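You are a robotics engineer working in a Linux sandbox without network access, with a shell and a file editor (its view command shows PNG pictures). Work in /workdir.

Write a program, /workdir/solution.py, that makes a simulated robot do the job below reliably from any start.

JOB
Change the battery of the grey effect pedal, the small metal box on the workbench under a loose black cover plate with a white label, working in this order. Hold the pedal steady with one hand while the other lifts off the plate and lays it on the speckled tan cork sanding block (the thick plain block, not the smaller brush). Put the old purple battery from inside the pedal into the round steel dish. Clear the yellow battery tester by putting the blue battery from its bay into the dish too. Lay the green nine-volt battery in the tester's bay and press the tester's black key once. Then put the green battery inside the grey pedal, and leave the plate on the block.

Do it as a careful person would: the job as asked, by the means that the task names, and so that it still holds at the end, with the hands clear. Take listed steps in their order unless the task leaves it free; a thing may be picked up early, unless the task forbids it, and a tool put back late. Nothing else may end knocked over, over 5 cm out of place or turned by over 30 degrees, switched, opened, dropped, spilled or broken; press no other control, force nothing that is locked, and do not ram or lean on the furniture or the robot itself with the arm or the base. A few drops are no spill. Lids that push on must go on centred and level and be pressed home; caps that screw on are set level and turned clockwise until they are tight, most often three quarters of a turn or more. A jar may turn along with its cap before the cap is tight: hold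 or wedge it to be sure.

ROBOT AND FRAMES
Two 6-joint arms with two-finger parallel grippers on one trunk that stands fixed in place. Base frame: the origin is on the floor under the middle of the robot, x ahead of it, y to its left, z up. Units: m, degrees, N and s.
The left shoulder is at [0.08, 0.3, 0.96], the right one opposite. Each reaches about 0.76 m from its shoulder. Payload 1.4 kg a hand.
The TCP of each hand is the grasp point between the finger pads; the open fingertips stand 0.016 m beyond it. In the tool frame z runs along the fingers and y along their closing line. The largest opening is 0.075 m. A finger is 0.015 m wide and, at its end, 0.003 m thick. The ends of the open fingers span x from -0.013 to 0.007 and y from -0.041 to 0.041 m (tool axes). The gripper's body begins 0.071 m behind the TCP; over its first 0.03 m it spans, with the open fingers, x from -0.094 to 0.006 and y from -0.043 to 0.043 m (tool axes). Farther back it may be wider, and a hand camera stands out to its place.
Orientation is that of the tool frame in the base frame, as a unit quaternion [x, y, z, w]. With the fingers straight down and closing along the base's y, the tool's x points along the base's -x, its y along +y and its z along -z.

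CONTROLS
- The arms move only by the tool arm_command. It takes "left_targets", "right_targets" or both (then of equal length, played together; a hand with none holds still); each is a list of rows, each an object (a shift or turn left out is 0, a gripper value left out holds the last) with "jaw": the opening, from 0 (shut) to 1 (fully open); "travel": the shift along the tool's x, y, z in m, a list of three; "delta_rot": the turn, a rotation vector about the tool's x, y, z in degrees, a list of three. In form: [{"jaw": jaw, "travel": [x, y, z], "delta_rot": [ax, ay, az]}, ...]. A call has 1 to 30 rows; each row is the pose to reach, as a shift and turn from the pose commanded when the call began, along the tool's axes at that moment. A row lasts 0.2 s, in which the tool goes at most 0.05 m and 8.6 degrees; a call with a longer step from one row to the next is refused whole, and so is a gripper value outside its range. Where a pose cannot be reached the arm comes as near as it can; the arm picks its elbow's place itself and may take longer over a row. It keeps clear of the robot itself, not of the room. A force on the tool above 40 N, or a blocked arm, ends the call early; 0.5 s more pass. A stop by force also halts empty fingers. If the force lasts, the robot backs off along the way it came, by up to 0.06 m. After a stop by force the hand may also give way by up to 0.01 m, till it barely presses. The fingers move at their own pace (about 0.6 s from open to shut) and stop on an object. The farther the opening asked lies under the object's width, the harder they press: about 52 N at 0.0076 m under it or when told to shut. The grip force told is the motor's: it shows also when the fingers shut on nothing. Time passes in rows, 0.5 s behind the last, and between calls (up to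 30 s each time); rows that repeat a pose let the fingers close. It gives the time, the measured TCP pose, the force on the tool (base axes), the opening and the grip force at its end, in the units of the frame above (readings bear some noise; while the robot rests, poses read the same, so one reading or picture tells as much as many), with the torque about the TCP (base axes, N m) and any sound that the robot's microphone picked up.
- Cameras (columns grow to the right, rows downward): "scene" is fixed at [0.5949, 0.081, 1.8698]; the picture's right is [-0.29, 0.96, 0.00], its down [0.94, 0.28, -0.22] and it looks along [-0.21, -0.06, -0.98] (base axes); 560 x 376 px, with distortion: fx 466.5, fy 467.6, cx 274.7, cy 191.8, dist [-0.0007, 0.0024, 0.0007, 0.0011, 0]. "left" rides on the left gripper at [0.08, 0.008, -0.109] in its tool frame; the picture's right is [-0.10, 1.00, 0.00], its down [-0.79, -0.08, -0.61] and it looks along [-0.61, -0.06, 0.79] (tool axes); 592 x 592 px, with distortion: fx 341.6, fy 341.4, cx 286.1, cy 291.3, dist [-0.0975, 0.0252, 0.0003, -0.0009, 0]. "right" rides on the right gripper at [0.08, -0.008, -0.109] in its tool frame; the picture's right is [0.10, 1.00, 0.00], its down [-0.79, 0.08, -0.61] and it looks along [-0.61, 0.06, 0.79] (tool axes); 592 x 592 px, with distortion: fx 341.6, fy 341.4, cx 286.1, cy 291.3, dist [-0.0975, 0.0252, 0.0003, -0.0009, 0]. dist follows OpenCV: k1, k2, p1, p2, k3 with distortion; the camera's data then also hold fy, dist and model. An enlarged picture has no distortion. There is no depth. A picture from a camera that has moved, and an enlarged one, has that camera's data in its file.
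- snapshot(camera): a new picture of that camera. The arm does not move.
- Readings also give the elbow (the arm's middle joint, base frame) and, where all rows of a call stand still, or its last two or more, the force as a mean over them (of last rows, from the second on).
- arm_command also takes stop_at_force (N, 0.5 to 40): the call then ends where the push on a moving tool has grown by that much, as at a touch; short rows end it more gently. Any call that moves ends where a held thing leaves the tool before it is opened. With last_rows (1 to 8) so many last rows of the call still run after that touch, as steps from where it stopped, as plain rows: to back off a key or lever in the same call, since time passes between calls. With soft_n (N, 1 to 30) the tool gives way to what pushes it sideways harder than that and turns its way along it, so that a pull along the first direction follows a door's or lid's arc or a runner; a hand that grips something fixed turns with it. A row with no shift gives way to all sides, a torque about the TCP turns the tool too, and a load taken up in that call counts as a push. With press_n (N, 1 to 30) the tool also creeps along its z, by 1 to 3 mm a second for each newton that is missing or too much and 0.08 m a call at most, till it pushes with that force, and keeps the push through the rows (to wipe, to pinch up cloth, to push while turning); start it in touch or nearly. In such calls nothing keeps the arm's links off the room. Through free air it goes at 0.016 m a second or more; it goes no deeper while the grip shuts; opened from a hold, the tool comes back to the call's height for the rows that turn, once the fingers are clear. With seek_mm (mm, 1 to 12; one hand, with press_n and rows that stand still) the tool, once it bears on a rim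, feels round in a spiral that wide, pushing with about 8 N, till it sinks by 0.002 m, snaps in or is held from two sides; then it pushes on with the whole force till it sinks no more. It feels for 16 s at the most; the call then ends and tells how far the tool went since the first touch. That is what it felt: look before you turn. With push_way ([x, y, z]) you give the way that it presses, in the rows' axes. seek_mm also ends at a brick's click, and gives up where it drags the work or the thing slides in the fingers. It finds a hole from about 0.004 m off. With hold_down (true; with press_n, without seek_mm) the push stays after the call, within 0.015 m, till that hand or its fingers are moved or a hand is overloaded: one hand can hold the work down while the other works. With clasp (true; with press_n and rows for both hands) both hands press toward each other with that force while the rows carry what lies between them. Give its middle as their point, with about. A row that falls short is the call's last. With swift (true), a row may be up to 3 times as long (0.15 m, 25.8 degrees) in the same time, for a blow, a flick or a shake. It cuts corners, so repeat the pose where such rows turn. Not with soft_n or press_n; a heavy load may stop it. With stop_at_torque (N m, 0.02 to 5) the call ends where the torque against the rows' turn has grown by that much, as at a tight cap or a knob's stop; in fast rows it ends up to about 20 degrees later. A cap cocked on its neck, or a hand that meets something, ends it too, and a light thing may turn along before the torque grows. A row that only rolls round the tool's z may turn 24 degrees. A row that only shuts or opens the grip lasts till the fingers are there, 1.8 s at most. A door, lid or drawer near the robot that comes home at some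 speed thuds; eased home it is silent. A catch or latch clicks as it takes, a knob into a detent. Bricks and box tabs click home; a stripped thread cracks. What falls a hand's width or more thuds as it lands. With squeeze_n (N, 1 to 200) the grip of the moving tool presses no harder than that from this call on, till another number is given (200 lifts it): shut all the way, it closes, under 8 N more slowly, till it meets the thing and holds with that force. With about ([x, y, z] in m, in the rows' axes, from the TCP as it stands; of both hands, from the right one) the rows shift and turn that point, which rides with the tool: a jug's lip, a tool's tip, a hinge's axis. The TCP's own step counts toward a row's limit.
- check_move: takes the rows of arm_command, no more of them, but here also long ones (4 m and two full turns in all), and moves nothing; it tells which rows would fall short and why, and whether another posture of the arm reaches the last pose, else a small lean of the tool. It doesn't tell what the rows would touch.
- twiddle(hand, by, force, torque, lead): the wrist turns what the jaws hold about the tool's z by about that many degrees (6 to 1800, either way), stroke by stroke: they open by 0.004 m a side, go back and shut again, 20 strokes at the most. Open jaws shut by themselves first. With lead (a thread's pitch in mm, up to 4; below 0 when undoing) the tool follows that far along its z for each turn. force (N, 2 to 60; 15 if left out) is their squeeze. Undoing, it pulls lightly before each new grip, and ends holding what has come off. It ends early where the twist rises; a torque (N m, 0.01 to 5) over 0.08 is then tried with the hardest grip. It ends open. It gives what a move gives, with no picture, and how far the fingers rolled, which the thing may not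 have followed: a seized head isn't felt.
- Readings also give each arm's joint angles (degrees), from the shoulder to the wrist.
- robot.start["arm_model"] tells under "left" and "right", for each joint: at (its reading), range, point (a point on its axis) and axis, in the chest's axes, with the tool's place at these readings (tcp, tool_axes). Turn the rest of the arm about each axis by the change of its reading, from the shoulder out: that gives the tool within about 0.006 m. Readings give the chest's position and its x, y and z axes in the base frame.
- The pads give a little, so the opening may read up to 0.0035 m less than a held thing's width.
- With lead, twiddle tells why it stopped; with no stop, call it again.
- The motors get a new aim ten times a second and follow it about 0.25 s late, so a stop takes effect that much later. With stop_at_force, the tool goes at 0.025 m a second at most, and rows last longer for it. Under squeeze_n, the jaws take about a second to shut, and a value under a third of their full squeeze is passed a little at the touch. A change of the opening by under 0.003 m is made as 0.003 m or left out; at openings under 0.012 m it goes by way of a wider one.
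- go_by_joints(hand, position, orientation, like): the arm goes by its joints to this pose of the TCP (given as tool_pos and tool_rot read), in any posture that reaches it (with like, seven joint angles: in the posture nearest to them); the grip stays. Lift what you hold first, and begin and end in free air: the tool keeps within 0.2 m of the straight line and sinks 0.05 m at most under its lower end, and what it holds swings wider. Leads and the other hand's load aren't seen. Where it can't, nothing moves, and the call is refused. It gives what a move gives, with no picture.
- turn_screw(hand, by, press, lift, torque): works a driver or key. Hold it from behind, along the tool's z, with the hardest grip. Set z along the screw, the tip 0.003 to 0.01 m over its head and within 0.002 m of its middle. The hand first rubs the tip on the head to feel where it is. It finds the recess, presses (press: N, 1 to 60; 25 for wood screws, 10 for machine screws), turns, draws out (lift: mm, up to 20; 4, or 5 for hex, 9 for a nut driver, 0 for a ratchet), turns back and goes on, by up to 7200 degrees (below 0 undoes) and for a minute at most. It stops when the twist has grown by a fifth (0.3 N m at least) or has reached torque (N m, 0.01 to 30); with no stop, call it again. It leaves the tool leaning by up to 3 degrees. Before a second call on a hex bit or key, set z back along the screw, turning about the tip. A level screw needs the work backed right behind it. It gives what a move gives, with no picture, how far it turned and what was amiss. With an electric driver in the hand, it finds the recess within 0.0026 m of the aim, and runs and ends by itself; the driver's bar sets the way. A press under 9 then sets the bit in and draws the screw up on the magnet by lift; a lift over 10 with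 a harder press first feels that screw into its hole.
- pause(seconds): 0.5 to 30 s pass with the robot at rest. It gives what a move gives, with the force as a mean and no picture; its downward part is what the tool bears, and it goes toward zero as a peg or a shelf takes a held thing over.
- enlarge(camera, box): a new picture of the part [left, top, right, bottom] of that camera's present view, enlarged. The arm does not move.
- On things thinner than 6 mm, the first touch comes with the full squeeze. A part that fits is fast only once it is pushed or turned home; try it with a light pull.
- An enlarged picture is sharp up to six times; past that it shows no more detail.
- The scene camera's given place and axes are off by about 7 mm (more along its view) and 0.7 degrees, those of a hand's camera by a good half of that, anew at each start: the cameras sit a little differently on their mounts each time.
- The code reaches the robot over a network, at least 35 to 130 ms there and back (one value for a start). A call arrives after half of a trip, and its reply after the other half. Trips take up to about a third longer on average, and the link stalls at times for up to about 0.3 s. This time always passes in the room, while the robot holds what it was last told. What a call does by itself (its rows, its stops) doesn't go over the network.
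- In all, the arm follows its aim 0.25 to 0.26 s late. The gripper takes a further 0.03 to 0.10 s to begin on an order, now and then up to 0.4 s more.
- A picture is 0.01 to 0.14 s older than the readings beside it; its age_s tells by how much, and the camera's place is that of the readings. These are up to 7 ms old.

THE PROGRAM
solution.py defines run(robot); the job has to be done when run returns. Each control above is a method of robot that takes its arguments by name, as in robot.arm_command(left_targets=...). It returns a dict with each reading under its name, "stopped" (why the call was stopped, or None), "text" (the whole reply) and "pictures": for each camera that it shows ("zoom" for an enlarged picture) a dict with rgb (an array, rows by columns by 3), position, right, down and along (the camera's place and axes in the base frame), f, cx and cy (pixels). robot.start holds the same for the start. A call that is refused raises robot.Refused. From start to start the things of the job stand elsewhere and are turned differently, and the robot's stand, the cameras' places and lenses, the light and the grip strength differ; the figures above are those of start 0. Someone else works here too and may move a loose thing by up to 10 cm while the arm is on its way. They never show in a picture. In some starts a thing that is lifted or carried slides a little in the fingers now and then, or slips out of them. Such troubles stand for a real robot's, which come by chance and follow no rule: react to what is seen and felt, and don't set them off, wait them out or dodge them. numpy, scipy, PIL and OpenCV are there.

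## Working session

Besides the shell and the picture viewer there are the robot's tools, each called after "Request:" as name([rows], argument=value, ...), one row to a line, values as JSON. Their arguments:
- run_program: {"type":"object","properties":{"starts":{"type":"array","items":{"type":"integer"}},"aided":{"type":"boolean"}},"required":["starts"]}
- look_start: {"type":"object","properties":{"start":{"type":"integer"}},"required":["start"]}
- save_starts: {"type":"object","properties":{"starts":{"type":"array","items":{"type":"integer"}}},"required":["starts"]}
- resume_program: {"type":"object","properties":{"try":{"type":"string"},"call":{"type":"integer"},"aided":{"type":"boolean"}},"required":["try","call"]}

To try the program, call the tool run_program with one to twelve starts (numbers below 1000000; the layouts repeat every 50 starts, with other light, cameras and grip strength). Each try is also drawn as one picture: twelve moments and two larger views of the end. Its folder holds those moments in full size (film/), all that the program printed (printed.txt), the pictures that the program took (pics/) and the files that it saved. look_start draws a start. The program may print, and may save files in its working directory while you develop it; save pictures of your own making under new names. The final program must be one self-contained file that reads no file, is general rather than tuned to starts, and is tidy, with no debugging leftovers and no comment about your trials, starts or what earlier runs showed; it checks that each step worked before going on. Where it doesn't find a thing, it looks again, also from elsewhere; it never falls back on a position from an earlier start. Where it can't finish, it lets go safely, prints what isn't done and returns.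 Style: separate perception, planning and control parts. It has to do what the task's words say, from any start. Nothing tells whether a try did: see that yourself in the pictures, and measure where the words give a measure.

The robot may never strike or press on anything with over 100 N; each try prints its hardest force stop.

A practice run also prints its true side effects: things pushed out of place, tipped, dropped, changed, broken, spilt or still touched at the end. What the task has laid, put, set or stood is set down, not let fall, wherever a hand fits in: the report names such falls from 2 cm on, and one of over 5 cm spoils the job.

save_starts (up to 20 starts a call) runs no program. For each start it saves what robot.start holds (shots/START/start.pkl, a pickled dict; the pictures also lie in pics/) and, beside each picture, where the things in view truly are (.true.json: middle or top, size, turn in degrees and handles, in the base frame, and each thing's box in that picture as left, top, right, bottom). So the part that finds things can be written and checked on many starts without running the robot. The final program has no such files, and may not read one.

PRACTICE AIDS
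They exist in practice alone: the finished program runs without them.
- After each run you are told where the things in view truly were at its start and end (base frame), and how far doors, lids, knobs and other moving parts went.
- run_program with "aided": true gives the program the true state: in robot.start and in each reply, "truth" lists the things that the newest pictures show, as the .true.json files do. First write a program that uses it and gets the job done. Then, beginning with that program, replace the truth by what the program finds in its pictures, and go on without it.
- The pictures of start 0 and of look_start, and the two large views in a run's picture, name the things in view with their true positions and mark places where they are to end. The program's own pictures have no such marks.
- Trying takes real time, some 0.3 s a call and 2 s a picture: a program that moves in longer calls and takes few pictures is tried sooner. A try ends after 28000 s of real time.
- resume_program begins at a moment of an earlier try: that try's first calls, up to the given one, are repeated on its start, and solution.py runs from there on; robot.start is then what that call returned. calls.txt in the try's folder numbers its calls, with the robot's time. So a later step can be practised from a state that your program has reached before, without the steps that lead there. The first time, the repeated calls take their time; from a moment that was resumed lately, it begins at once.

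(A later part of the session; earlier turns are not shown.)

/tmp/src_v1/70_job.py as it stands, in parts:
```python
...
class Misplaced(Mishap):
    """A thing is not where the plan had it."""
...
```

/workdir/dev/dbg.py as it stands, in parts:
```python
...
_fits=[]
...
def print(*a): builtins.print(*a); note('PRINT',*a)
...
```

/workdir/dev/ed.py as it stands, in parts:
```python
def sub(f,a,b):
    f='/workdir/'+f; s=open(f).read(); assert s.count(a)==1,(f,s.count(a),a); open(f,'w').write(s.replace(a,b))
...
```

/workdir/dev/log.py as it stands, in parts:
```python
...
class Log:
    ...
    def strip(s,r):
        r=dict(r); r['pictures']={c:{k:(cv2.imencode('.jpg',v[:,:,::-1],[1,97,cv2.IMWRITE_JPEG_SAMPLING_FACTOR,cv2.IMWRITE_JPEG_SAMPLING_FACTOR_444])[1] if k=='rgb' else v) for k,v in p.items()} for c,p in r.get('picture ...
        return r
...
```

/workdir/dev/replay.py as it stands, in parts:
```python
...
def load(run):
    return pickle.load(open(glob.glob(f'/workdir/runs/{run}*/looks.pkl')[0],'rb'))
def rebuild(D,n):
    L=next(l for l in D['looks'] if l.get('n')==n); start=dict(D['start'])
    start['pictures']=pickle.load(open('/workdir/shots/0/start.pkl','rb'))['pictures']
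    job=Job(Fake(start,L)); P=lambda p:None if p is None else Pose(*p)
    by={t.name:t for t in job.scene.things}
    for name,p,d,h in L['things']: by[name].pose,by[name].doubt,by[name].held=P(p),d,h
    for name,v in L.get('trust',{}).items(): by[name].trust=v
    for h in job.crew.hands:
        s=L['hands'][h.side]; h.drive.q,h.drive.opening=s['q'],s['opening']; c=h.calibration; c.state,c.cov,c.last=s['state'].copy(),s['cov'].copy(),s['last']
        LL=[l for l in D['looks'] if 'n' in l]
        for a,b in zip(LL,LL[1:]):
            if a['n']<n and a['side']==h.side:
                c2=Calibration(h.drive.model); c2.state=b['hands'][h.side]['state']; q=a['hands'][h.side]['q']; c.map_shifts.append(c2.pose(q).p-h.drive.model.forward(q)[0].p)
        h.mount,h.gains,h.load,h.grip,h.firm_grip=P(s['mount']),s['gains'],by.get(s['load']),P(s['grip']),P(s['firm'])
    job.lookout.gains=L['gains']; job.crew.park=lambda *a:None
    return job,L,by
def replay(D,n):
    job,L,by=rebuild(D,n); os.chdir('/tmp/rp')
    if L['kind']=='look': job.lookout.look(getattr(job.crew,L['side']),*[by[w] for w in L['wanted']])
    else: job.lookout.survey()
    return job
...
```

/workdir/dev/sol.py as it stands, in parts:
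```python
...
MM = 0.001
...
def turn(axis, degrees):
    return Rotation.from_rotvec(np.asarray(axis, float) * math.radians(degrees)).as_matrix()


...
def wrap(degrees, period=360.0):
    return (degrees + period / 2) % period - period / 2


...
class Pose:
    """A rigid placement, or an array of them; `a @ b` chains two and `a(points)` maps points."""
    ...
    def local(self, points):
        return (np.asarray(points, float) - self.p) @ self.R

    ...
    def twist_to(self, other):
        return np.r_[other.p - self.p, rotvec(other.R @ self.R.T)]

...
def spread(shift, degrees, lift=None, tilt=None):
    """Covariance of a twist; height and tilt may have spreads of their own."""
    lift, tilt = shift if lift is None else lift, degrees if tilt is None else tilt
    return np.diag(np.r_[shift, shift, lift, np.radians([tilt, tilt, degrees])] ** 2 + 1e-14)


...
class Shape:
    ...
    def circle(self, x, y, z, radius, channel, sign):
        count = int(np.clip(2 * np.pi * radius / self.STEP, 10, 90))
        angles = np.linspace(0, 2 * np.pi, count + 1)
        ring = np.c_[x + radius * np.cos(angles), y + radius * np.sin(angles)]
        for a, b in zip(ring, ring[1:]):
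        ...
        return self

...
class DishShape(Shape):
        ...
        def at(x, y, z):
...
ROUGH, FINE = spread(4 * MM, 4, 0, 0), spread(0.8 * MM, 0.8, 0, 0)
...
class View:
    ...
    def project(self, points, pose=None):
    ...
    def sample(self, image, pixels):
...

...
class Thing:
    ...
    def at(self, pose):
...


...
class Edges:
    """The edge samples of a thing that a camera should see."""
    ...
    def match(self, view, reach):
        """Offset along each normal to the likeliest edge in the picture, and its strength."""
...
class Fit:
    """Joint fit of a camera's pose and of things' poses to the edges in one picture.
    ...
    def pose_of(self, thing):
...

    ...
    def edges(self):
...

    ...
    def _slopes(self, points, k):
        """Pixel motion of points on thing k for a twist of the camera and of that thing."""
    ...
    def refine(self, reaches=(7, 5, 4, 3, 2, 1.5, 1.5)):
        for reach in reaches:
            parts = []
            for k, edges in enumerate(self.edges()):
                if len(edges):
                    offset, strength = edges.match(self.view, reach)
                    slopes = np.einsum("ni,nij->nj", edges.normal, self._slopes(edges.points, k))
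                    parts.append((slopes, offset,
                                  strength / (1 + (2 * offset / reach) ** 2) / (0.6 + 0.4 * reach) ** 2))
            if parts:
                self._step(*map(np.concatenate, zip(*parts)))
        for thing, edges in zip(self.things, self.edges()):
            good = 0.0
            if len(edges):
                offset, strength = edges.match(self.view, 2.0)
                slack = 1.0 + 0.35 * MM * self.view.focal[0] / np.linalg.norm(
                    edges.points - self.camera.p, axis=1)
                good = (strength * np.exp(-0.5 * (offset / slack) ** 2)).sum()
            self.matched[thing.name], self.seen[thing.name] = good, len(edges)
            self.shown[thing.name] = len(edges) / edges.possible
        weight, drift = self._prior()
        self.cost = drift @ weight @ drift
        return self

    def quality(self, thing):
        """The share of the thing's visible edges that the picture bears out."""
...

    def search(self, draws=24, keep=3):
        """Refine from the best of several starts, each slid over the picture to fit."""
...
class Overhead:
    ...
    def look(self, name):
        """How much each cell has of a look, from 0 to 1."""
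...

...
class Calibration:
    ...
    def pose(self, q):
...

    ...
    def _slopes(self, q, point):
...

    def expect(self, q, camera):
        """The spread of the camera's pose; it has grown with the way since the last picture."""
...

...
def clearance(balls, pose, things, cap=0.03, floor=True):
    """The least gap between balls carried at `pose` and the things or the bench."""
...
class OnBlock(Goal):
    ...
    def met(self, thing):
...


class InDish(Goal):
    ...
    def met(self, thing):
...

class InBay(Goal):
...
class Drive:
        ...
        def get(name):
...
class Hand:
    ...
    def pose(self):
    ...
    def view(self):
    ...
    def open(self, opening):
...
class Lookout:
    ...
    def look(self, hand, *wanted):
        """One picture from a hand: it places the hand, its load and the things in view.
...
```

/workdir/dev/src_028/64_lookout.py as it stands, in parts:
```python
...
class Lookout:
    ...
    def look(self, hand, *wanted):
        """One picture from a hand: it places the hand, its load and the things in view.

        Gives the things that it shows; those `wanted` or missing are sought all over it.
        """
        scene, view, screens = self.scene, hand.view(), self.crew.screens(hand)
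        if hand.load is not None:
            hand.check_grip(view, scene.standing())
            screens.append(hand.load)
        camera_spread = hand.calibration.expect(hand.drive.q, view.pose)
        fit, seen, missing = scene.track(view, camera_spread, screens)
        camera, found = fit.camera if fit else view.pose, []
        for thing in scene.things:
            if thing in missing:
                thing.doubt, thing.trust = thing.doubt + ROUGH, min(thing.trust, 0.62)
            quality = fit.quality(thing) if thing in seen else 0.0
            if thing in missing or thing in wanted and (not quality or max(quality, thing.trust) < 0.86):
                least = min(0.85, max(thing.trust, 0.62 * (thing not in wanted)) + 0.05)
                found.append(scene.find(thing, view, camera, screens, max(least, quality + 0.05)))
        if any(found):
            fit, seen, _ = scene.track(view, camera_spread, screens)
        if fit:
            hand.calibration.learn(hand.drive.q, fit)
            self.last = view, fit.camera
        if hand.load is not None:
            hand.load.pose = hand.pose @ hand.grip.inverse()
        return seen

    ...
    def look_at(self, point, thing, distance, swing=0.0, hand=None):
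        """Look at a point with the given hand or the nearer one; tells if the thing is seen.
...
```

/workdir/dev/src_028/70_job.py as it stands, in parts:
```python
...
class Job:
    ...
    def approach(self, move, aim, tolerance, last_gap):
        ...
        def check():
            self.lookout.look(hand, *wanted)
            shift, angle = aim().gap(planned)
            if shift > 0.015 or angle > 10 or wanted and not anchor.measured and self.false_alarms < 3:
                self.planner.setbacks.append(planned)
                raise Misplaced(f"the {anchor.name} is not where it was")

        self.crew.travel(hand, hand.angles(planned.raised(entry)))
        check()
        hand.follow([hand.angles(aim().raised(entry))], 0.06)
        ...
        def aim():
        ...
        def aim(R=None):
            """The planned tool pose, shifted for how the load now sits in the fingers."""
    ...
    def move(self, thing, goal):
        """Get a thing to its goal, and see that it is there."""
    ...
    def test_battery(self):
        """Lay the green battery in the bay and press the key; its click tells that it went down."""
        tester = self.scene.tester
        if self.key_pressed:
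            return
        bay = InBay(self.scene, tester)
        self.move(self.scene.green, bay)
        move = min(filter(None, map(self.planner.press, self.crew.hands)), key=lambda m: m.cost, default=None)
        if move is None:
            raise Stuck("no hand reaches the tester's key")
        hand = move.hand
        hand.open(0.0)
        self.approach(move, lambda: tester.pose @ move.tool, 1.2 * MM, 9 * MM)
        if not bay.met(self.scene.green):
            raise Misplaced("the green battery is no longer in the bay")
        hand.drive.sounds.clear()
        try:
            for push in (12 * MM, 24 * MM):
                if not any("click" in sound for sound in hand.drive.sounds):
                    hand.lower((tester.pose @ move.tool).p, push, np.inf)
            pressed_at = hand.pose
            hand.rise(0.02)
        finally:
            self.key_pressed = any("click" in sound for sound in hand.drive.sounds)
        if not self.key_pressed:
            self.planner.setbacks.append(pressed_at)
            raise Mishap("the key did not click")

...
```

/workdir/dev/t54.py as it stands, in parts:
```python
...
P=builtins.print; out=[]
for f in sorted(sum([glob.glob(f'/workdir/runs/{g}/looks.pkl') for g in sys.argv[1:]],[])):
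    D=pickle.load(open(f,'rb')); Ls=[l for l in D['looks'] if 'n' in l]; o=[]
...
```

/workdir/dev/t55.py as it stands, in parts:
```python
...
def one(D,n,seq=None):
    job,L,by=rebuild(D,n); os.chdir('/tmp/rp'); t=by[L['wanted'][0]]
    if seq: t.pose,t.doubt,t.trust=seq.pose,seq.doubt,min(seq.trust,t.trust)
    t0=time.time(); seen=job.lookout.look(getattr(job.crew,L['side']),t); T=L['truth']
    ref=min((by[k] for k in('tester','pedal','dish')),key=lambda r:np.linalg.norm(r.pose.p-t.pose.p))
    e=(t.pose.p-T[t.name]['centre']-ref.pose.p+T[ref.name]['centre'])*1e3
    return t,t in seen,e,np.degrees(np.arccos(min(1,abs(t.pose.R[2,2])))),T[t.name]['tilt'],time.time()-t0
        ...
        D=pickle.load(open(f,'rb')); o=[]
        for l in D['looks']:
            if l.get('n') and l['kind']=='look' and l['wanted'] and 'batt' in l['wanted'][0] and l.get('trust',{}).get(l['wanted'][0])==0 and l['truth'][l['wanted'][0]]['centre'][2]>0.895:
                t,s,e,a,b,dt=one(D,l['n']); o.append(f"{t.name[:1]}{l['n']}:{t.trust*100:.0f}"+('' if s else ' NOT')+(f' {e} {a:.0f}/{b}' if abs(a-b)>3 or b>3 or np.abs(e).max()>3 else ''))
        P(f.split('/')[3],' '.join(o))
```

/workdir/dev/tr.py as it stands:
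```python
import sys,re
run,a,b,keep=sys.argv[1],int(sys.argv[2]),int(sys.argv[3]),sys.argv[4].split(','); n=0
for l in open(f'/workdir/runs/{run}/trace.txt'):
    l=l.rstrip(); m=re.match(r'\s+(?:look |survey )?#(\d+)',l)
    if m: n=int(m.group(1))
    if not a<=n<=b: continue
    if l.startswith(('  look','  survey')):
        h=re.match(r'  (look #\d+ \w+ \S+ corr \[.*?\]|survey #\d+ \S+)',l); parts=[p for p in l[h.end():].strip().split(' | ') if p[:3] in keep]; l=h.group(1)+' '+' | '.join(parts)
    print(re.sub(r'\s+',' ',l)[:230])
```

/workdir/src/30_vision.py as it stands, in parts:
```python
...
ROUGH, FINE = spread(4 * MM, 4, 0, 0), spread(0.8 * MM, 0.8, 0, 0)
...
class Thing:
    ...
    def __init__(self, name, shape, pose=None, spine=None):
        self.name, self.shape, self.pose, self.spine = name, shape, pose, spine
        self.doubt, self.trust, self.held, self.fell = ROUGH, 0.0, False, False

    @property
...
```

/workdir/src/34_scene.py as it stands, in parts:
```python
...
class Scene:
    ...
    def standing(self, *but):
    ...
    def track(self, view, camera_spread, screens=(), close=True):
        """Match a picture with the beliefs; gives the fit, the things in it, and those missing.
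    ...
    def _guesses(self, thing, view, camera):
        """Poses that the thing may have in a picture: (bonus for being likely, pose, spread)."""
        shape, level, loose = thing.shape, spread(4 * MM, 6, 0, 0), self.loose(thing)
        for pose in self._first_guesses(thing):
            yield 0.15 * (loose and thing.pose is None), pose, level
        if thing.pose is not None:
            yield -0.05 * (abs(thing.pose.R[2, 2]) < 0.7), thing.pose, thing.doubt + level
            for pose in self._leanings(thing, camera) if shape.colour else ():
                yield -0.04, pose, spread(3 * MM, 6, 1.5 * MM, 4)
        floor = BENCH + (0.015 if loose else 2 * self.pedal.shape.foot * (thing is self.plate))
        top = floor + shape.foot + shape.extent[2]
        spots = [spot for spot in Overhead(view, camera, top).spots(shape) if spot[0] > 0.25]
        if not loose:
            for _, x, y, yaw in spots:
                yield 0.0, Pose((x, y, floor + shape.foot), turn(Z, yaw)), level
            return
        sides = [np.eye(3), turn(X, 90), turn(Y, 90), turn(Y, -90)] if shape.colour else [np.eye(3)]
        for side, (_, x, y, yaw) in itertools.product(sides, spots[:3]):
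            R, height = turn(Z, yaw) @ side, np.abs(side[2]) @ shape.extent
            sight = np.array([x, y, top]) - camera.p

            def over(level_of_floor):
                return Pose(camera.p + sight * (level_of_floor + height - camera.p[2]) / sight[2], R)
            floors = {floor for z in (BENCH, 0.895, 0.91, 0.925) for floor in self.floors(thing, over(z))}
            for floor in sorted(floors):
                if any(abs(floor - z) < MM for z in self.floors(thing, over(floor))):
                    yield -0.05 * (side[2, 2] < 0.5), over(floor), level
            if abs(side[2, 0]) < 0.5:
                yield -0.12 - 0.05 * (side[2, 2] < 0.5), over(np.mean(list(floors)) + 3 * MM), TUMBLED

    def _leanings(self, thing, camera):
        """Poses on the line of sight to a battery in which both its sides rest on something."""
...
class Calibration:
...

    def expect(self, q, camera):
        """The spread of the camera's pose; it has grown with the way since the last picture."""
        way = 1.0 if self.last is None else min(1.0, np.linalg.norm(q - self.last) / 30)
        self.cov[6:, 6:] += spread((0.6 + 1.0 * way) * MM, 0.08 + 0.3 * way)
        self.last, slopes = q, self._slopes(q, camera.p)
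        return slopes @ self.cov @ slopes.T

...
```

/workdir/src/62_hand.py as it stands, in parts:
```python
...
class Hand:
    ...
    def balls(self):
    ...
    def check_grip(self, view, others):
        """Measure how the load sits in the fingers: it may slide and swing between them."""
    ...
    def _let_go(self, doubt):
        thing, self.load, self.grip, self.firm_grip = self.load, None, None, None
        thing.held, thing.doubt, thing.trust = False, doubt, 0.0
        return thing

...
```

```bash
cd /workdir; python dev/tr.py 028_start51 183 212 gre,tes | cut -c1-200; cat > dev/t56.py <<'E'
"""wide search for the camera in a look: how far off was the prior?"""
import sys; sys.path.insert(0,'/workdir/dev')
from replay import *
P=builtins.print
D=load(sys.argv[1])
for n in map(int,sys.argv[2:]):
    job,L,by=rebuild(D,n); h=getattr(job.crew,L['side']); v=h.view(); cs=h.calibration.expect(h.drive.q,v.pose)
    P(n,'age',L['pic'].get('age_s'),'spread',np.sqrt(np.diag(cs))*np.r_[[1e3]*3,[57.3]*3])
    for name,sp in(('usual',cs),('wide',cs+spread(8*MM,2))):
        f=Fit(v,sp,[(by[k],FINE) for k in('pedal','tester')],[]).search(48,5)
        P('  ',name,v.pose.twist_to(f.camera)*np.r_[[1e3]*3,[57.3]*3],[round(f.quality(by[k]),2) for k in('pedal','tester')],round(f.cost,1))
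E
QUIET=1 OMP_NUM_THREADS=1 python dev/t56.py 028_start51 256 258 260 265
```

```text
 #183 t=427 right rows=27 [ 547.6 -126.9 959.5] w=47.0 g=55 F= [-2.5 -0.7 -0.2]
look #184 right 2.1s/m41 corr [-3.2 3.9 -0.1 0.2 0.1 -0.3] tes 0.87/202 e[ 3.4 -0.7 0. ]0 | gre* 0.72/37 e[ 9. -0.9 -2.2]-3
 grip [ 6.2 -0.2 16.7] yaw -1 pitch 37 roll -5 load tilt [5.2 1.6]
 #185 t=430 right rows=4 [ 550.3 -132.1 931.8] w=47.0 g=55 F= [-6.3 -2.8 -1.7]
look #186 right 0.6s/m40 corr [-0.5 0. -0.2 0. 0.2 -0.1] tes 0.86/86 e[ 3.7 -0.7 0. ]0 | gre* 0.80/36 e[ 8.4 -0.6 -1.2]-3
 grip [ 6.5 -0.2 16.6] yaw -1 pitch 33 roll -6 load tilt [6.6 0.2]
 steer miss [-0.3 2.9 3.5 0.2] angle 0.9
 #187 t=432 right rows=2 [ 553.6 -132.3 933.4] w=47.0 g=55 F= [-4.1 -0.4 -0.8]
look #188 right 0.8s/m40 corr [ 0.2 0.1 0.3 -0. 0.1 -0. ] tes 0.87/89 e[ 3.6 -0.8 0. ]0 | gre* 0.84/37 e[ 9.1 -0.7 -2.1]-3
 grip [ 6.5 -0.2 16.7] yaw -1 pitch 34 roll -6 load tilt [6.7 0.6]
 steer miss [-0.4 -0.7 1.4 0.4] angle 0.6
 #189 t=435 right rows=5 [ 553.2 -132. 916.9] w=47.0 g=55 F= [4.5 2.4 1.1]
 lowered; off by [0.4 0.6 2.1] (np.float64(0.0), 0.003) {}
 #190 t=436 right rows=3 jaw=52.0 [ 553.2 -131.5 917. ] w=52.1 g=0 F= [-0.2 0.4 -0.2]
 #191 t=437 right rows=2 [ 553.7 -132.4 926.3] w=52.1 g=0 F= [-2.7 -1.3 -2. ]
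INSPECT green battery
 #192 t=439 right rows=6 [ 526. -138.3 993.7] w=52.1 g=0 F= [-0.4 0.2 -2.5]
look #193 right 5.9s/m35 corr [ 0.4 -1.1 -0.4 0.3 -0.5 0.1] tes 0.89/220 e[ 3.3 -0.5 0. ]-0 | gre 0.74/24 e[ 6.8 1.1 -4.5]-2
 #194 t=446 right rows=1 jaw=0.0 [ 525.3 -138.9 994.5] w=0.0 g=41 F= [ 0.3 0.8 -1.7]
 approach right tester cost 0.71 at [ 555.3 -186.9 928.2] yaw 15 pitch 25 roll 0 open 0
 #195 t=448 right rows=4 [ 553.7 -191.8 954.5] w=0.0 g=40 F= [-11. -2.2 -4.2]
look #196 right 0.9s/m34 corr [-0.3 -0.6 -1.2 -0.1 -0.2 -0. ] tes 0.84/234 e[ 3.3 -0.6 0. ]-0 | gre? 0.54/23 e[ 6.8 1.1 -4.5]-2
 #197 t=450 right rows=4 [ 553.3 -190.3 935.4] w=0.0 g=40 F= [-2.7 -0.4 0.4]
look #198 right 0.9s/m34 corr [-0.2 -0. -0.6 -0. -0.1 -0.1] tes 0.82/214 e[ 3.4 -0.6 0. ]-0 | gre? 0.41/23 e[ 6.8 1.1 -4.5]-2
 steer miss [-0.7 -0.3 -4.6 0. ] angle 0.6
 #199 t=452 right rows=2 [ 553. -191.2 932.9] w=0.0 g=40 F= [-2.4 -0.4 0.3]
look #200 right 0.9s/m34 corr [ 0.1 0.2 -0. 0. -0.1 -0. ] tes 0.82/213 e[ 3.4 -0.6 0. ]-0 | gre? 0.41/23 e[ 6.8 1.1 -4.5]-2
 steer miss [-0.1 0.1 -1.9 0.2] angle 0.3
 #201 t=455 right rows=6 [ 552.4 -192. 918.4] w=0.0 g=40 F= [4.7 0.8 4.7] heard=click
 lowered; off by [-0.5 -0.7 -3.3] (0.012, inf) {}
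 #202 t=456 right rows=3 [ 552.6 -191.9 936.4] w=0.0 g=40 F= [-4.1 -0.2 -2.8]
MOVE green battery
INSPECT green battery
 #203 t=458 right rows=6 [ 522.6 -138.1 994. ] w=0.0 g=40 F= [ 2.4 -0.3 -0.1]
look #204 right 4.2s/m33 corr [ 1. -1.4 1.1 0.1 0.1 -0.1] tes 0.88/220 e[ 3.4 -0.2 0. ]-0 | gre 0.21/17 e[ 6.8 1.3 -4.5]-2
 plan 2.0s ('right green battery cost 7.91 at [ 550.1 -123.8 922.9] yaw 1 pitch 40 roll -0 open 68', '->', 'pedal', '')
 #205 t=466 right rows=1 jaw=68.0 [ 522.5 -138.2 994.4] w=68.4 g=0 F= [2.9 1.3 0.2]
 approach right green battery cost 7.91 at [ 550.1 -123.8 922.9] yaw 1 pitch 40 roll -0 open 68
 #206 t=467 right rows=4 [ 549.9 -131.2 947.4] w=68.4 g=0 F= [6.1 1.9 0.6]
look #207 right 3.9s/m59 corr [-0.8 -0.4 1.2 0. 0.2 0.1] tes 0.82/220 e[ 3.3 -0.2 0. ]-0 | gre 0.92/50 e[ 5.2 -0.6 -2.4]-2
PRINT Trying again: the green battery is not where it was.
 #208 t=476 right rows=20 [ 268.4 -330.2 1049.8] w=68.4 g=0 F= [1.9 1.4 1.6]
survey #209 2.0s tes 0.81/198 e[ 3.3 -0.2 0. ]-0 | gre 0.94/39 e[ 5.2 -0.6 -2.4]-2
MOVE green battery
INSPECT green battery
 #210 t=482 right rows=19 [ 520.8 -137.5 995.7] w=68.4 g=0 F= [-2.1 -0.8 -0.9]
look #211 right 3.1s/m34 corr [ 0.7 -0. -0.5 0. -0.1 -0. ] tes 0.89/220 e[ 3.4 -0.4 0. ]-0 | gre 0.76/24 e[ 6.8 1.3 -4.5]-1
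 plan 1.4s ('right green battery cost 10.42 at [ 550.1 -123.9 922.9] yaw 2 pitch 40 roll -0 open 68', '->', 'pedal', '')
 approach right green battery cost 10.42 at [ 550.1 -123.9 922.9] yaw 2 pitch 40 roll -0 open 68
 #212 t=488 right rows=4 [ 548.8 -130.2 944.4] w=68.4 g=0 F= [8. 3. 1.7]
256 age 0.087 spread [1.3 1.5 1.3 0.2 0.3 0.3]
   usual [ 0.3  0.3 -0.9  0.1 -0.1 -0.1] [np.float64(0.84), np.float64(0.87)] 1.2
   wide [ 0.2  0.2 -1.4  0.2 -0.2 -0.1] [np.float64(0.84), np.float64(0.87)] 0.3
258 age 0.089 spread [1.8 2.1 1.9 0.4 0.4 0.5]
   usual [ 0.9  0.3  2.5  0.  -0.1 -0.1] [np.float64(0.16), np.float64(0.11)] 3.5
   wide [ 5.2  1.3 11.2  1.2 -2.8  0.2] [np.float64(0.89), np.float64(0.89)] 4.6
260 age 0.079 spread [2.  2.2 2.1 0.4 0.4 0.5]
   usual [-2.5 -0.3 -0.2 -0.1 -0.2  0.2] [np.float64(0.91), np.float64(0.87)] 2.3
   wide [-2.7 -0.3 -0.1 -0.1 -0.2  0.2] [np.float64(0.91), np.float64(0.87)] 0.3
265 age 0.081 spread [1.7 2.  0.9 0.1 0.2 0.5]
   usual [ 0.9 -6.1  0.5 -0.  -0.1 -0.1] [np.float64(0.06), np.float64(0.21)] 23.3
   wide [-6.6 -2.3 -7.  -0.6  1.3 -0.2] [np.float64(0.9), np.float64(0.84)] 2.1
```

```bash
cd /workdir; cat > dev/t57.py <<'E'
"""looks after a short move whose correction is large or where all tracking failed"""
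import sys,re,glob,numpy as np
tot=0
for f in sorted(sum((glob.glob(f'/workdir/runs/{g}/trace.txt') for g in sys.argv[1:]),[])):
    last={}; pos={}; ap=''
    for l in open(f):
        m=re.match(r'\s+#(\d+) t=\d+ (\w+) rows=(\d+) (?:jaw=\S+)? *\[([^\]]*)\]',l)
        if m: pos[m[2]]=np.array(m[4].split(),float)
        if l.startswith(' approach'): ap=re.sub(r'cost.*\]','',l.strip())
        m=re.match(r'\s+look #(\d+) (\w+) \S+/m(-?\d+) corr \[([^\]]*)\](.*)',l)
        if m:
            c=np.array(m[4].split(),float); d=np.linalg.norm(pos[m[2]]-last.get(m[2],0)); last[m[2]]=pos[m[2]]
            if d<80:
                tot+=1
                if np.abs(c[3:]).max()>0.9 or np.abs(c[:3]).max()>5 or not c.any(): print(f.split('/')[3],m[1],m[2],'m'+m[3],'d%.0f'%d,c,ap[9:])
print(tot)
E
python dev/t57.py '019*' '020*' '021*' '025*' '028*' | cut -c1-170
```

```text
025_start33 226 right m19 d1 [ 0. -0. -0. -0. -0. -0.] right pedal  yaw -1 pitch 41 roll 8 open 52
025_start37 169 right m14 d9 [ 0. -0.  0. -0.  0. -0.] right tester  yaw 92 pitch 30 roll -8 open 30
028_start51 258 right m28 d56 [0. 0. 0. 0. 0. 0.] right green battery  yaw 1 pitch 26 roll -1 open 68
028_start51 265 right m29 d3 [-0.7 -1.2 -9.3 -0.4  0.5  0. ] right green battery  yaw 1 pitch 26 roll -1 open 68
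028_start51 270 right m29 d72 [10.   3.8  8.   0.5 -0.7 -0. ] right green battery  yaw 1 pitch 26 roll -1 open 68
914
```

```bash
cd /workdir; python - <<'E'
import sys; sys.path.insert(0,'/workdir/dev')
from ed import *
sub('src/30_vision.py',"""        self.doubt, self.trust, self.held, self.fell = ROUGH, 0.0, False, False
""","""        self.doubt, self.trust = ROUGH, 0.0
        self.held = self.handled = self.fell = False
""")
sub('src/62_hand.py',"""        thing.held, thing.doubt, thing.trust = False, doubt, 0.0
""","""        thing.held, thing.handled, thing.doubt, thing.trust = False, True, doubt, 0.0
""")
sub('src/34_scene.py',"for pose in self._leanings(thing, camera) if shape.colour else ():","for pose in self._leanings(thing, camera) if shape.colour and thing.handled else ():")
sub('src/34_scene.py','''    def expect(self, q, camera):
        """The spread of the camera's pose; it has grown with the way since the last picture."""
        way = 1.0 if self.last is None else min(1.0, np.linalg.norm(q - self.last) / 30)
        self.cov[6:, 6:] += spread((0.6 + 1.0 * way) * MM, 0.08 + 0.3 * way)
''','''    def expect(self, q, camera, jolted=False):
        """The spread of the camera's pose; it has grown with the way since the last picture."""
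        way = 1.0 if self.last is None else min(1.0, np.linalg.norm(q - self.last) / 30)
        self.cov[6:, 6:] += spread((0.6 + 1.0 * way + 6 * jolted) * MM, 0.08 + 0.3 * way + 1.5 * jolted)
''')
sub('src/64_lookout.py','''        Gives the things that it shows; those `wanted` or missing are sought all over it.
        """
        scene, view, screens = self.scene, hand.view(), self.crew.screens(hand)
        if hand.load is not None:
            hand.check_grip(view, scene.standing())
            screens.append(hand.load)
        camera_spread = hand.calibration.expect(hand.drive.q, view.pose)
        fit, seen, missing = scene.track(view, camera_spread, screens)
''','''        Gives the things that it shows; those `wanted` or missing are sought all over it.
        Where all seem out of place at once, it is more likely the hand that is.
        """
        scene, screens = self.scene, self.crew.screens(hand) + [hand.load] * (hand.load is not None)
        for jolted in (False, True):
            view = hand.view()
            if hand.load is not None:
                hand.check_grip(view, scene.standing())
            camera_spread = hand.calibration.expect(hand.drive.q, view.pose, jolted)
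            fit, seen, missing = scene.track(view, camera_spread, screens)
            if fit or len(missing) < 2:
                break
''')
sub('src/70_job.py','''            if shift > 0.015 or angle > 10 or wanted and not anchor.measured and self.false_alarms < 3:
                self.planner.setbacks.append(planned)
                raise Misplaced(f"the {anchor.name} is not where it was")
''','''            if shift > 0.015 or angle > 10 or wanted and not anchor.measured and self.false_alarms < 3:
                self.planner.setbacks.append(planned)
                raise Misplaced(f"the {anchor.name} is not where it was")
            if clearance(hand.balls(), aim(), self.scene.standing(anchor), floor=False) < -4 * MM:
                raise Misplaced(f"something is in the way to the {anchor.name}")
''')
sub('src/70_job.py','''        tester = self.scene.tester
        if self.key_pressed:
            return
        bay = InBay(self.scene, tester)
        self.move(self.scene.green, bay)
''','''        tester, green = self.scene.tester, self.scene.green
        if self.key_pressed:
            return
        bay = InBay(self.scene, tester)
        self.move(green, bay)
        if green.trust < 0.88:
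            # From one side alone, a battery that leans on the bay's wall can pass for a level one.
            self.lookout.look_at(green.pose.p, green, 0.105, 55)
''')
sub('src/70_job.py',"if not bay.met(self.scene.green):","if not bay.met(green):")
sub('dev/t55.py',"t=by[L['wanted'][0]]\n","t=by[L['wanted'][0]]\n    t.handled=any(h for l in D['looks'] if l.get('n',1e9)<n for nm,_,_,h in l['things'] if nm==t.name)\n")
sub('dev/t55.py',"('tester','pedal','dish')),","('tester','pedal','dish') if by[k].pose),")
sub('dev/replay.py',"    for name,v in L.get('trust',{})","    for l in D['looks']:\n        for nm,_,_,h in l['things']: by[nm].handled|=h and l.get('n',1e9)<n\n    for name,v in L.get('trust',{})")
E
dev/build.sh dev/dbg.py
export QUIET=1 OMP_NUM_THREADS=1
(timeout 560 python dev/t55.py '025*' > /tmp/a.txt 2>&1 &) ; timeout 560 python dev/t55.py 028_start51:204,207,211,213,217,226,228,232,244,252,256,258,260,265 '028*' | cut -c1-400; cut -c1-400 /tmp/a.txt
```

```text
028_start51 204 gre seen [-0.1 -0.6  1.2] tilt 17/21 trust 0.87 6.1s
028_start51 207 gre seen [-0.9 -0.6 -0.7] tilt 29/21 trust 0.96 6.7s
028_start51 211 gre seen [ 1.4 -0.  -0.2] tilt 16/21 trust 0.85 6.0s
028_start51 213 gre seen [ 0.9 -0.4 -1.5] tilt 27/21 trust 0.97 7.1s
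028_start51 217 gre seen [ 1.2 -0.   0. ] tilt 15/21 trust 0.92 6.8s
028_start51 226 gre seen [ 1.7  0.  -0.4] tilt 15/21 trust 0.86 1.0s
028_start51 228 gre seen [-5.7 -0.6 -4.8] tilt 79/21 trust 0.90 6.6s
028_start51 232 gre seen [ 4.   2.1 -4.5] tilt 0/21 trust 0.84 6.8s
028_start51 244 gre seen [ 0.5 -0.3  0.8] tilt 17/21 trust 0.84 5.5s
028_start51 252 gre seen [ 0.4 -0.1  0.7] tilt 18/21 trust 0.75 5.8s
028_start51 256 gre seen [ 0.4 -0.5  0.8] tilt 18/21 trust 0.84 5.5s
028_start51 258 gre seen [0.4 0.2 0.9] tilt 18/21 trust 0.89 2.1s
028_start51 260 gre seen [0.2 0.1 0.9] tilt 18/21 trust 0.73 6.0s
028_start51 265 gre seen [-0.   0.1  1. ] tilt 18/21 trust 0.72 5.8s
028_start12 p95:81 p126:78 b129:95 b183:74 g232:95 g256:96 g274:82
028_start31 p69:75 p100:88 b103:93 b144:94 g171:94 g182:95 g200:80
028_start35 p71:98 [-2.6 -2.   3.9] 10/0 p105:79 b108:96 b148:87 g186:96 g197:93 g219:68
028_start39 p94:97 [-2.8 -0.   3.3] 9/0 p123:77 b126:90 b187:67 g214:98 g226:96 g249:98 [-1.8 -0.4  2.6] 9/0
028_start4 p62:96 [-2.1 -0.7  3.5] 11/0 p82:97 b84:95 [-1.6 -0.6  4.8] 8/0 b128:65 b135:70 [-0.5  1.3  1.9] 13/0 g164:95 g173:95 g198:73
028_start50 p60:81 p86:65 b89:94 b136:81 g172:98 g189:97 g213:81
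028_start51 p79:79 [1.5 4.8 0.5] 0/0 p126:87 [-3.6  1.   3.6] 4/0 b129:95 b168:73 g193:85 [ 1.3  0.2 -0. ] 16/21 g204:87 [-0.1 -0.6  1.2] 17/21 g211:85 [ 0.  -0.7  1.1] 17/21 g217:85 [ 4.   1.9 -4.5] 0/21 g226:86 [ 0.2 -0.7  1.1] 17/21 g232:83 [ 4.   2.1 -4.5] 0/21 g244:84 [ 0.3 -0.4  1. ] 18/21 g250:81 [ 2.5  0.5 -1.2] 15/21 g256:81 [ 1.2 -0.1 -0.2] 19/21 g270:84 [ 3.8  2.  -4.5] 0/21
028_start53 p83:80 p103:86 b106:95 b150:68 g184:96 [3.  1.3 0.5] 0/0 g197:98 g221:79
028_start56 p58:74 p74:90 p89:95 p131:89 b134:95 b178:93 g210:98 g231:97 g256:73
025_start12 p82:81 p113:84 [-4.6  0.6  4.7] 8/0 b116:95 b131:95 b151:77 g202:97 g213:94 g236:75
025_start31 p77:77 p110:67 b113:93 b152:79 g176:97 g187:98 g213:89 [-23.1 -14.1  18.7] 15/0
025_start32 p62:97 [-2.5 -1.7  4. ] 10/0 p90:74 b93:97 b132:77 g179:98 g190:98 g212:72
025_start33 p72:83 p106:92 b109:94 b148:79 [ 2.6  0.9 -2. ] 10/0 g189:97 g198:98 g231:83
025_start35 p61:95 [-3.2 -2.2  4.8] 9/0 p87:82 b90:96 b143:86 g171:95 g180:96 g226:80
025_start37 p58:87 p95:84 b98:96 b138:90 g175:88 [ 2.9 -0.  -3.4] 0/8 g184:87 [ 3.2  0.6 -3.4] 0/8 g210:83 p214:81 g216:76
025_start39 p103:86 p132:77 b135:98 b193:71 g214:98 g227:99 g249:77
025_start4 p90:72 p118:84 b121:96 [-2.  -0.7  5.5] 9/0 b178:65 g212:93 g221:93 g242:73
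```

```bash
cd /workdir; for a in "028_start35 71 76" "028_start39 94 99" "028_start4 62 67"; do python dev/tr.py $a pur,ped | grep look | cut -c1-200; done;  python dev/tr.py 028_start4 84 89 blu,tes | grep look | cut -c1-200; python dev/tr.py 025_start31 213 213 gre,ped | cut -c1-200
cat > dev/t58.py <<'E'
"""crop with overlays of given hypotheses: run n thing ; shows level-truth pose and found pose"""
import sys; sys.path.insert(0,'/workdir/dev')
from replay import *
from replay import _fits
P=builtins.print; rows=[]
for arg in sys.argv[1:]:
    run,n=arg.split(':'); D=load(run); job,L,by=rebuild(D,int(n)); os.chdir('/tmp/rp'); t=by[L['wanted'][0]]; h=getattr(job.crew,L['side'])
    job.lookout.look(h,t); view,cam=job.lookout.last; T=L['truth']
    ref=min((by[k] for k in('tester','pedal','dish') if by[k].pose),key=lambda r:np.linalg.norm(r.pose.p-t.pose.p))
    true=Pose(np.array(T[t.name]['centre'])+ref.pose.p-T[ref.name]['centre'],turn(Z,T[t.name]['yaw']))
    o=job.scene.standing(t); lev=Fit(view,spread(0,0),[(t.at(true),spread(2*MM,3,0,0))],o,cam).refine((3,2,1.5))
    c=view.project(true.p,cam).astype(int); r=55; S=5; ims=[]
    for pose in (None,lev.pose_of(t),t.pose):
        im=np.uint8(255*(view.rgb[c[1]-r:c[1]+r,c[0]-r:c[0]+r,::-1].clip(0,255)/255)**0.7); im=cv2.resize(im,None,fx=S,fy=S,interpolation=cv2.INTER_CUBIC)
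        if pose:
            e=Edges(view,cam,t.at(pose),o); of,s=e.match(view,2)
            for p,oo,ss in zip(e.pixels,of,s):
                q=(p-c+r+.5)*S-.5; cv2.circle(im,(int(q[0]),int(q[1])),3,(0,255,0) if ss>.5 and abs(oo)<1.5 else (0,0,255),-1)
        ims.append(im)
    P(arg,'level q %.2f'%lev.quality(t),(lev.pose_of(t).p-true.p)*1e3,'found %.2f'%t.trust); rows.append(np.hstack(ims))
cv2.imwrite('/workdir/view/a.png',cv2.resize(np.vstack(rows),None,fx=.75,fy=.75,interpolation=cv2.INTER_AREA))
E
QUIET=1 OMP_NUM_THREADS=1 python dev/t58.py 028_start35:71 028_start4:62 028_start4:84
```

```text
look #71 right 1.7s/m14 corr [-0.1 0.5 0.4 -0.1 0. 0.7] ped 0.92/227 e[-2.4 -6.8 0. ]-1 | pur 0.88/39 e[-1.6 -7.7 0.5]-1
look #75 left 1.4s/m32 corr [-0.5 1.7 -5.8 0.1 0. 0.6] ped 0.87/240 e[-2.1 -7. 0. ]-1 | pur 0.97/19 e[-1.8 -8.7 0.5]-1
look #94 right 2.0s/m30 corr [-1.4 -0.3 1.4 -0.2 -0.3 0.2] ped 0.92/226 e[-6.4 17.7 0. ]1 | pur 0.90/39 e[-6.3 18.4 0.5]1
look #97 right 1.8s/m19 corr [-1.4 1.6 -0.2 -0.1 0.4 0.2] ped 0.81/255 e[-6.4 17.5 0. ]1 | pur 0.94/20 e[-6.7 19.3 0.5]0
look #99 right 1.4s/m21 corr [-0. -0.1 0.3 -0. 0. -0.1] ped 0.79/232 e[-6.5 17.6 0. ]1 | pur 0.97/17 e[-6.7 19.9 0.5]1
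look #62 right 2.0s/m28 corr [-0.1 -0.3 -0.8 0.1 0.2 0.3] ped 0.87/226 e[2.4 5. 0. ]-1 | pur 0.87/39 e[3.2 4.9 0.5]-0
look #65 right 1.7s/m16 corr [-1. 1.5 0.9 -0.1 0.1 0.2] ped 0.81/245 e[2.2 5.8 0. ]-0 | pur 0.75/23 e[2.8 5.8 0.5]-0
look #67 right 1.5s/m19 corr [-0.2 0.1 0.3 -0. -0.1 -0.1] ped 0.80/236 e[2. 5.9 0. ]-0 | pur 0.83/19 e[3.1 6.6 0.5]-0
look #84 right 1.1s/m16 corr [-0. 1.9 1.9 0.7 -0.1 -0. ] tes 0.89/220 e[1.8 4.2 0. ]-0 | blu 0.91/36 e[2.8 4.2 0.5]1
look #87 right 1.0s/m25 corr [-0.3 0.3 1.3 -0.1 -0.1 -0. ] tes 0.90/217 e[1.9 4.1 0. ]-0 | blu 0.93/36 e[3. 4. 0.5]1
look #89 right 1.2s/m26 corr [-0.1 0.2 0.2 -0.1 -0.1 0. ] tes 0.90/209 e[1.7 3.8 0. ]-0 | blu 0.92/36 e[3.2 3.8 0.5]1
look #213 right 1.3s/m34 corr [0.1 0.1 0.7 0.2 0.1 0. ] ped 0.94/232 e[ -8.9 -17.7 0. ]-0 | gre 0.92/39 e[ -8.4 -17.1 0.6]-1
028_start35:71 level q 0.71 [ 0.8 -0.3  0. ] found 0.98
028_start4:62 level q 0.71 [0.9 0.5 0. ] found 0.96
028_start4:84 level q 0.85 [ 1.9 -0.3  0. ] found 0.95
```

View /workdir/view/a.png

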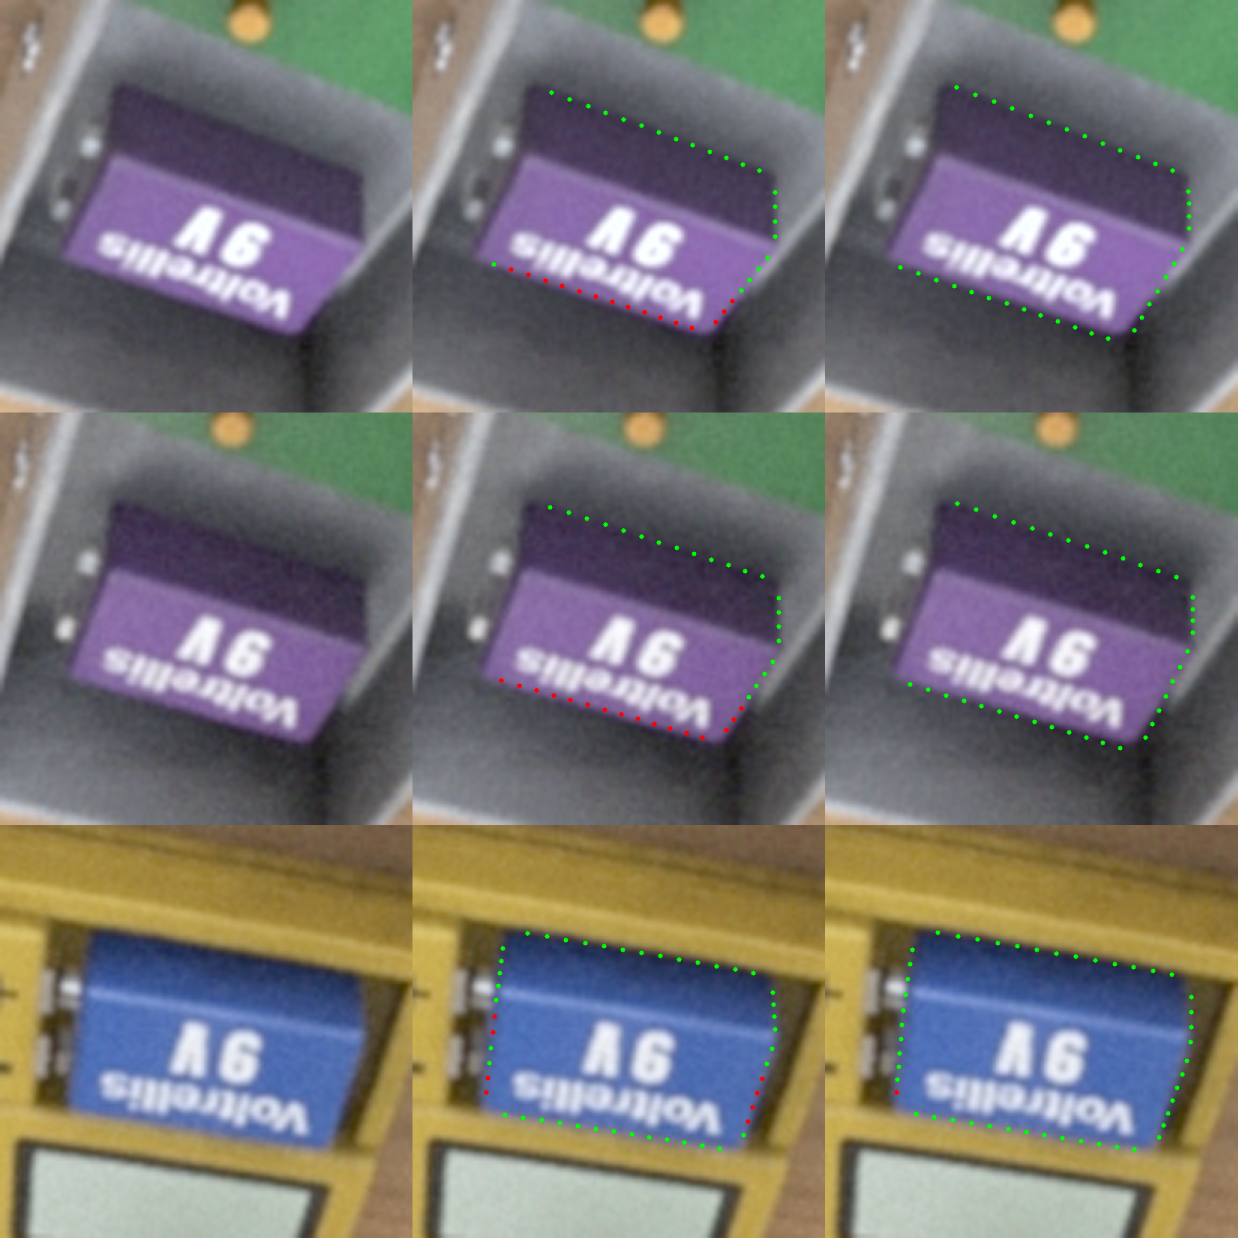

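```bash
cd /workdir; cat > dev/t59.py <<'E'
"""collect battery edge residuals at level true poses -> /tmp/res_*.pkl"""
import sys; sys.path.insert(0,'/workdir/dev')
from replay import *
from replay import _fits
P=builtins.print; out=[]
for f in sorted(sum((glob.glob(f'/workdir/runs/{g}/looks.pkl') for g in sys.argv[2:]),[])):
    D=pickle.load(open(f,'rb'))
    for l in D['looks']:
        if not(l.get('n') and l['kind']=='look' and l['wanted'] and 'batt' in l['wanted'][0]): continue
        name=l['wanted'][0]; T=l['truth']
        if T[name]['tilt']>1: continue
        job,L,by=rebuild(D,l['n']); _fits.clear(); t=by[name]; h=getattr(job.crew,L['side'])
        for nm,p in L['after']:
            if p: by[nm].pose=Pose(*p); by[nm].doubt=FINE
        if t.pose is None or abs(t.pose.R[2,2])<0.999 or abs(t.pose.p[2]-T[name]['centre'][2])>0.001 or abs(wrap(t.pose.yaw-T[name]['yaw'],360))>5: continue
        v=h.view(); fit,seen,_=job.scene.track(v,h.calibration.expect(h.drive.q,v.pose))
        if not fit or len([s for s in seen if s in(by['pedal'],by['tester'],by['dish'],by['plate'])])<1: continue
        cam=fit.camera; o=job.scene.standing(t)
        pose=Pose([*t.pose.p[:2],T[name]['centre'][2]],t.pose.R)
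        g=Fit(v,spread(0,0),[(t.at(pose),spread(2*MM,3,0,0))],o,cam).refine((3,3,2.5))
        if g.quality(t)<0.5: continue
        e=g.edges()[0]; of,s=e.match(v,2.5); sl=np.einsum('ni,nij->nj',e.normal,g._slopes(e.points,0))[:,6:]
        B=cv2.GaussianBlur(v.rgb,(0,0),0.7).sum(-1)+45
        b=v.sample(B,e.pixels[:,None]+(of[:,None]+np.array([-3,-2,2,3]))[...,None]*e.normal[:,None])
        loc=g.pose_of(t).local(e.points); k=s>0.7
        out.append(dict(run=f.split('/')[3],n=l['n'],name=name,z=T[name]['centre'][2],of=of[k],sl=sl[k],b=b[k],loc=loc[k],R=g.pose_of(t).R))
pickle.dump(out,open(sys.argv[1],'wb')); P(len(out))
E
export QUIET=1 OMP_NUM_THREADS=1
(timeout 570 python dev/t59.py /tmp/res_a.pkl '025*' '021*' > /tmp/a.txt 2>&1 &) ; timeout 570 python dev/t59.py /tmp/res_b.pkl '028*' '020*'; sleep 20; cat /tmp/a.txt
```

```text
428
369
```

```bash
cd /workdir; cat > dev/t60.py <<'E'
import pickle,numpy as np
np.set_printoptions(suppress=True,precision=2,linewidth=200)
R=pickle.load(open('/tmp/res_a.pkl','rb'))+pickle.load(open('/tmp/res_b.pkl','rb'))
def design(r,mode):
    loc=r['loc']*1e3; sl=r['sl'][:,:3]@r['R']*1e-3   # px per mm along battery axes; normal points inward
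    sg=np.sign(loc-[-1.5,0,0]); at=np.abs(loc-[-1.5,0,0])>np.array([22,12.7,8.3])-2.6
    cols=[sl[:,0]*sg[:,0]*at[:,0],sl[:,1]*sg[:,1]*at[:,1],sl[:,2]*(sg[:,2]>0)*at[:,2],-sl[:,2]*(sg[:,2]<0)*at[:,2]]
    lr=np.log(r['b'][:,2]/r['b'][:,1]) if mode!=3 else np.log(r['b'][:,3]/r['b'][:,0])
    if mode>=1: cols+=[-lr]
    if mode>=2: cols+=[-np.ones(len(lr))]
    A=np.array(cols).T; N=r['sl'][:,[0,1,5]]; Pm=np.eye(len(N))-N@np.linalg.pinv(N)
    return Pm@A,Pm@r['of']
for sel,rs in [('all',R)]+[(c,[r for r in R if r['name'].startswith(c)]) for c in('pur','blu','gre')]+[('gre bench',[r for r in R if r['name'].startswith('gre') and r['z']<.89])]:
  for mode in(0,1,2,3):
    parts=[design(r,mode) for r in rs if len(r['of'])>12]; A=np.vstack([p[0] for p in parts]); y=np.concatenate([p[1] for p in parts]); w=np.ones(len(y))
    for _ in range(8):
        x=np.linalg.lstsq(A*w[:,None],y*w,rcond=None)[0]; e=y-A@x; w=1/np.sqrt(1+(e/0.6)**2)
    print(sel,len(parts),'mode',mode,'grow x,y,top,bottom mm, k, px:',x,'mad %.3f (before %.3f)'%(np.median(np.abs(e)),np.median(np.abs(y))),'p90 %.2f'%np.percentile(np.abs(e),90))
E
python dev/t60.py
```

```text
all 769 mode 0 grow x,y,top,bottom mm, k, px: [ 0.07  0.05  1.25 -0.72] mad 0.361 (before 0.539) p90 1.02
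all 769 mode 1 grow x,y,top,bottom mm, k, px: [0.31 0.13 0.5  0.19 1.51] mad 0.233 (before 0.539) p90 0.73
all 769 mode 2 grow x,y,top,bottom mm, k, px: [ 0.42  0.24  0.42  0.41  1.52 -0.21] mad 0.235 (before 0.539) p90 0.73
all 769 mode 3 grow x,y,top,bottom mm, k, px: [ 0.33  0.16  0.56  0.15  1.2  -0.12] mad 0.245 (before 0.539) p90 0.83
pur 213 mode 0 grow x,y,top,bottom mm, k, px: [-0.74 -0.36  4.45 -3.2 ] mad 0.336 (before 0.645) p90 1.06
pur 213 mode 1 grow x,y,top,bottom mm, k, px: [-0.23 -0.15  2.12 -1.12  1.31] mad 0.267 (before 0.645) p90 0.91
pur 213 mode 2 grow x,y,top,bottom mm, k, px: [-0.37 -0.28  2.29 -1.46  1.3   0.22] mad 0.264 (before 0.645) p90 0.91
pur 213 mode 3 grow x,y,top,bottom mm, k, px: [-0.56 -0.39  2.83 -2.06  1.01  0.28] mad 0.267 (before 0.645) p90 0.96
blu 240 mode 0 grow x,y,top,bottom mm, k, px: [ 0.27  0.05  1.09 -0.8 ] mad 0.317 (before 0.577) p90 0.97
blu 240 mode 1 grow x,y,top,bottom mm, k, px: [0.41 0.2  0.29 0.24 1.52] mad 0.189 (before 0.577) p90 0.59
blu 240 mode 2 grow x,y,top,bottom mm, k, px: [0.35 0.15 0.32 0.14 1.51 0.1 ] mad 0.188 (before 0.577) p90 0.59
blu 240 mode 3 grow x,y,top,bottom mm, k, px: [ 0.26  0.06  0.47 -0.16  1.24  0.21] mad 0.203 (before 0.577) p90 0.70
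gre 316 mode 0 grow x,y,top,bottom mm, k, px: [0.17 0.14 0.34 0.17] mad 0.352 (before 0.472) p90 0.92
gre 316 mode 1 grow x,y,top,bottom mm, k, px: [0.31 0.12 0.25 0.56 1.47] mad 0.249 (before 0.472) p90 0.73
gre 316 mode 2 grow x,y,top,bottom mm, k, px: [ 0.6   0.39 -0.02  1.19  1.49 -0.51] mad 0.249 (before 0.472) p90 0.71
gre 316 mode 3 grow x,y,top,bottom mm, k, px: [ 0.59  0.39 -0.17  1.29  1.11 -0.5 ] mad 0.265 (before 0.472) p90 0.80
gre bench 134 mode 0 grow x,y,top,bottom mm, k, px: [0.23 0.17 0.17 0.34] mad 0.282 (before 0.496) p90 0.78
gre bench 134 mode 1 grow x,y,top,bottom mm, k, px: [ 0.19  0.04  1.22 -0.65  1.52] mad 0.221 (before 0.496) p90 0.62
gre bench 134 mode 2 grow x,y,top,bottom mm, k, px: [ 0.65  0.45  0.7   0.37  1.56 -0.77] mad 0.218 (before 0.496) p90 0.60
gre bench 134 mode 3 grow x,y,top,bottom mm, k, px: [ 0.69  0.49  0.47  0.59  1.26 -0.83] mad 0.224 (before 0.496) p90 0.63
```

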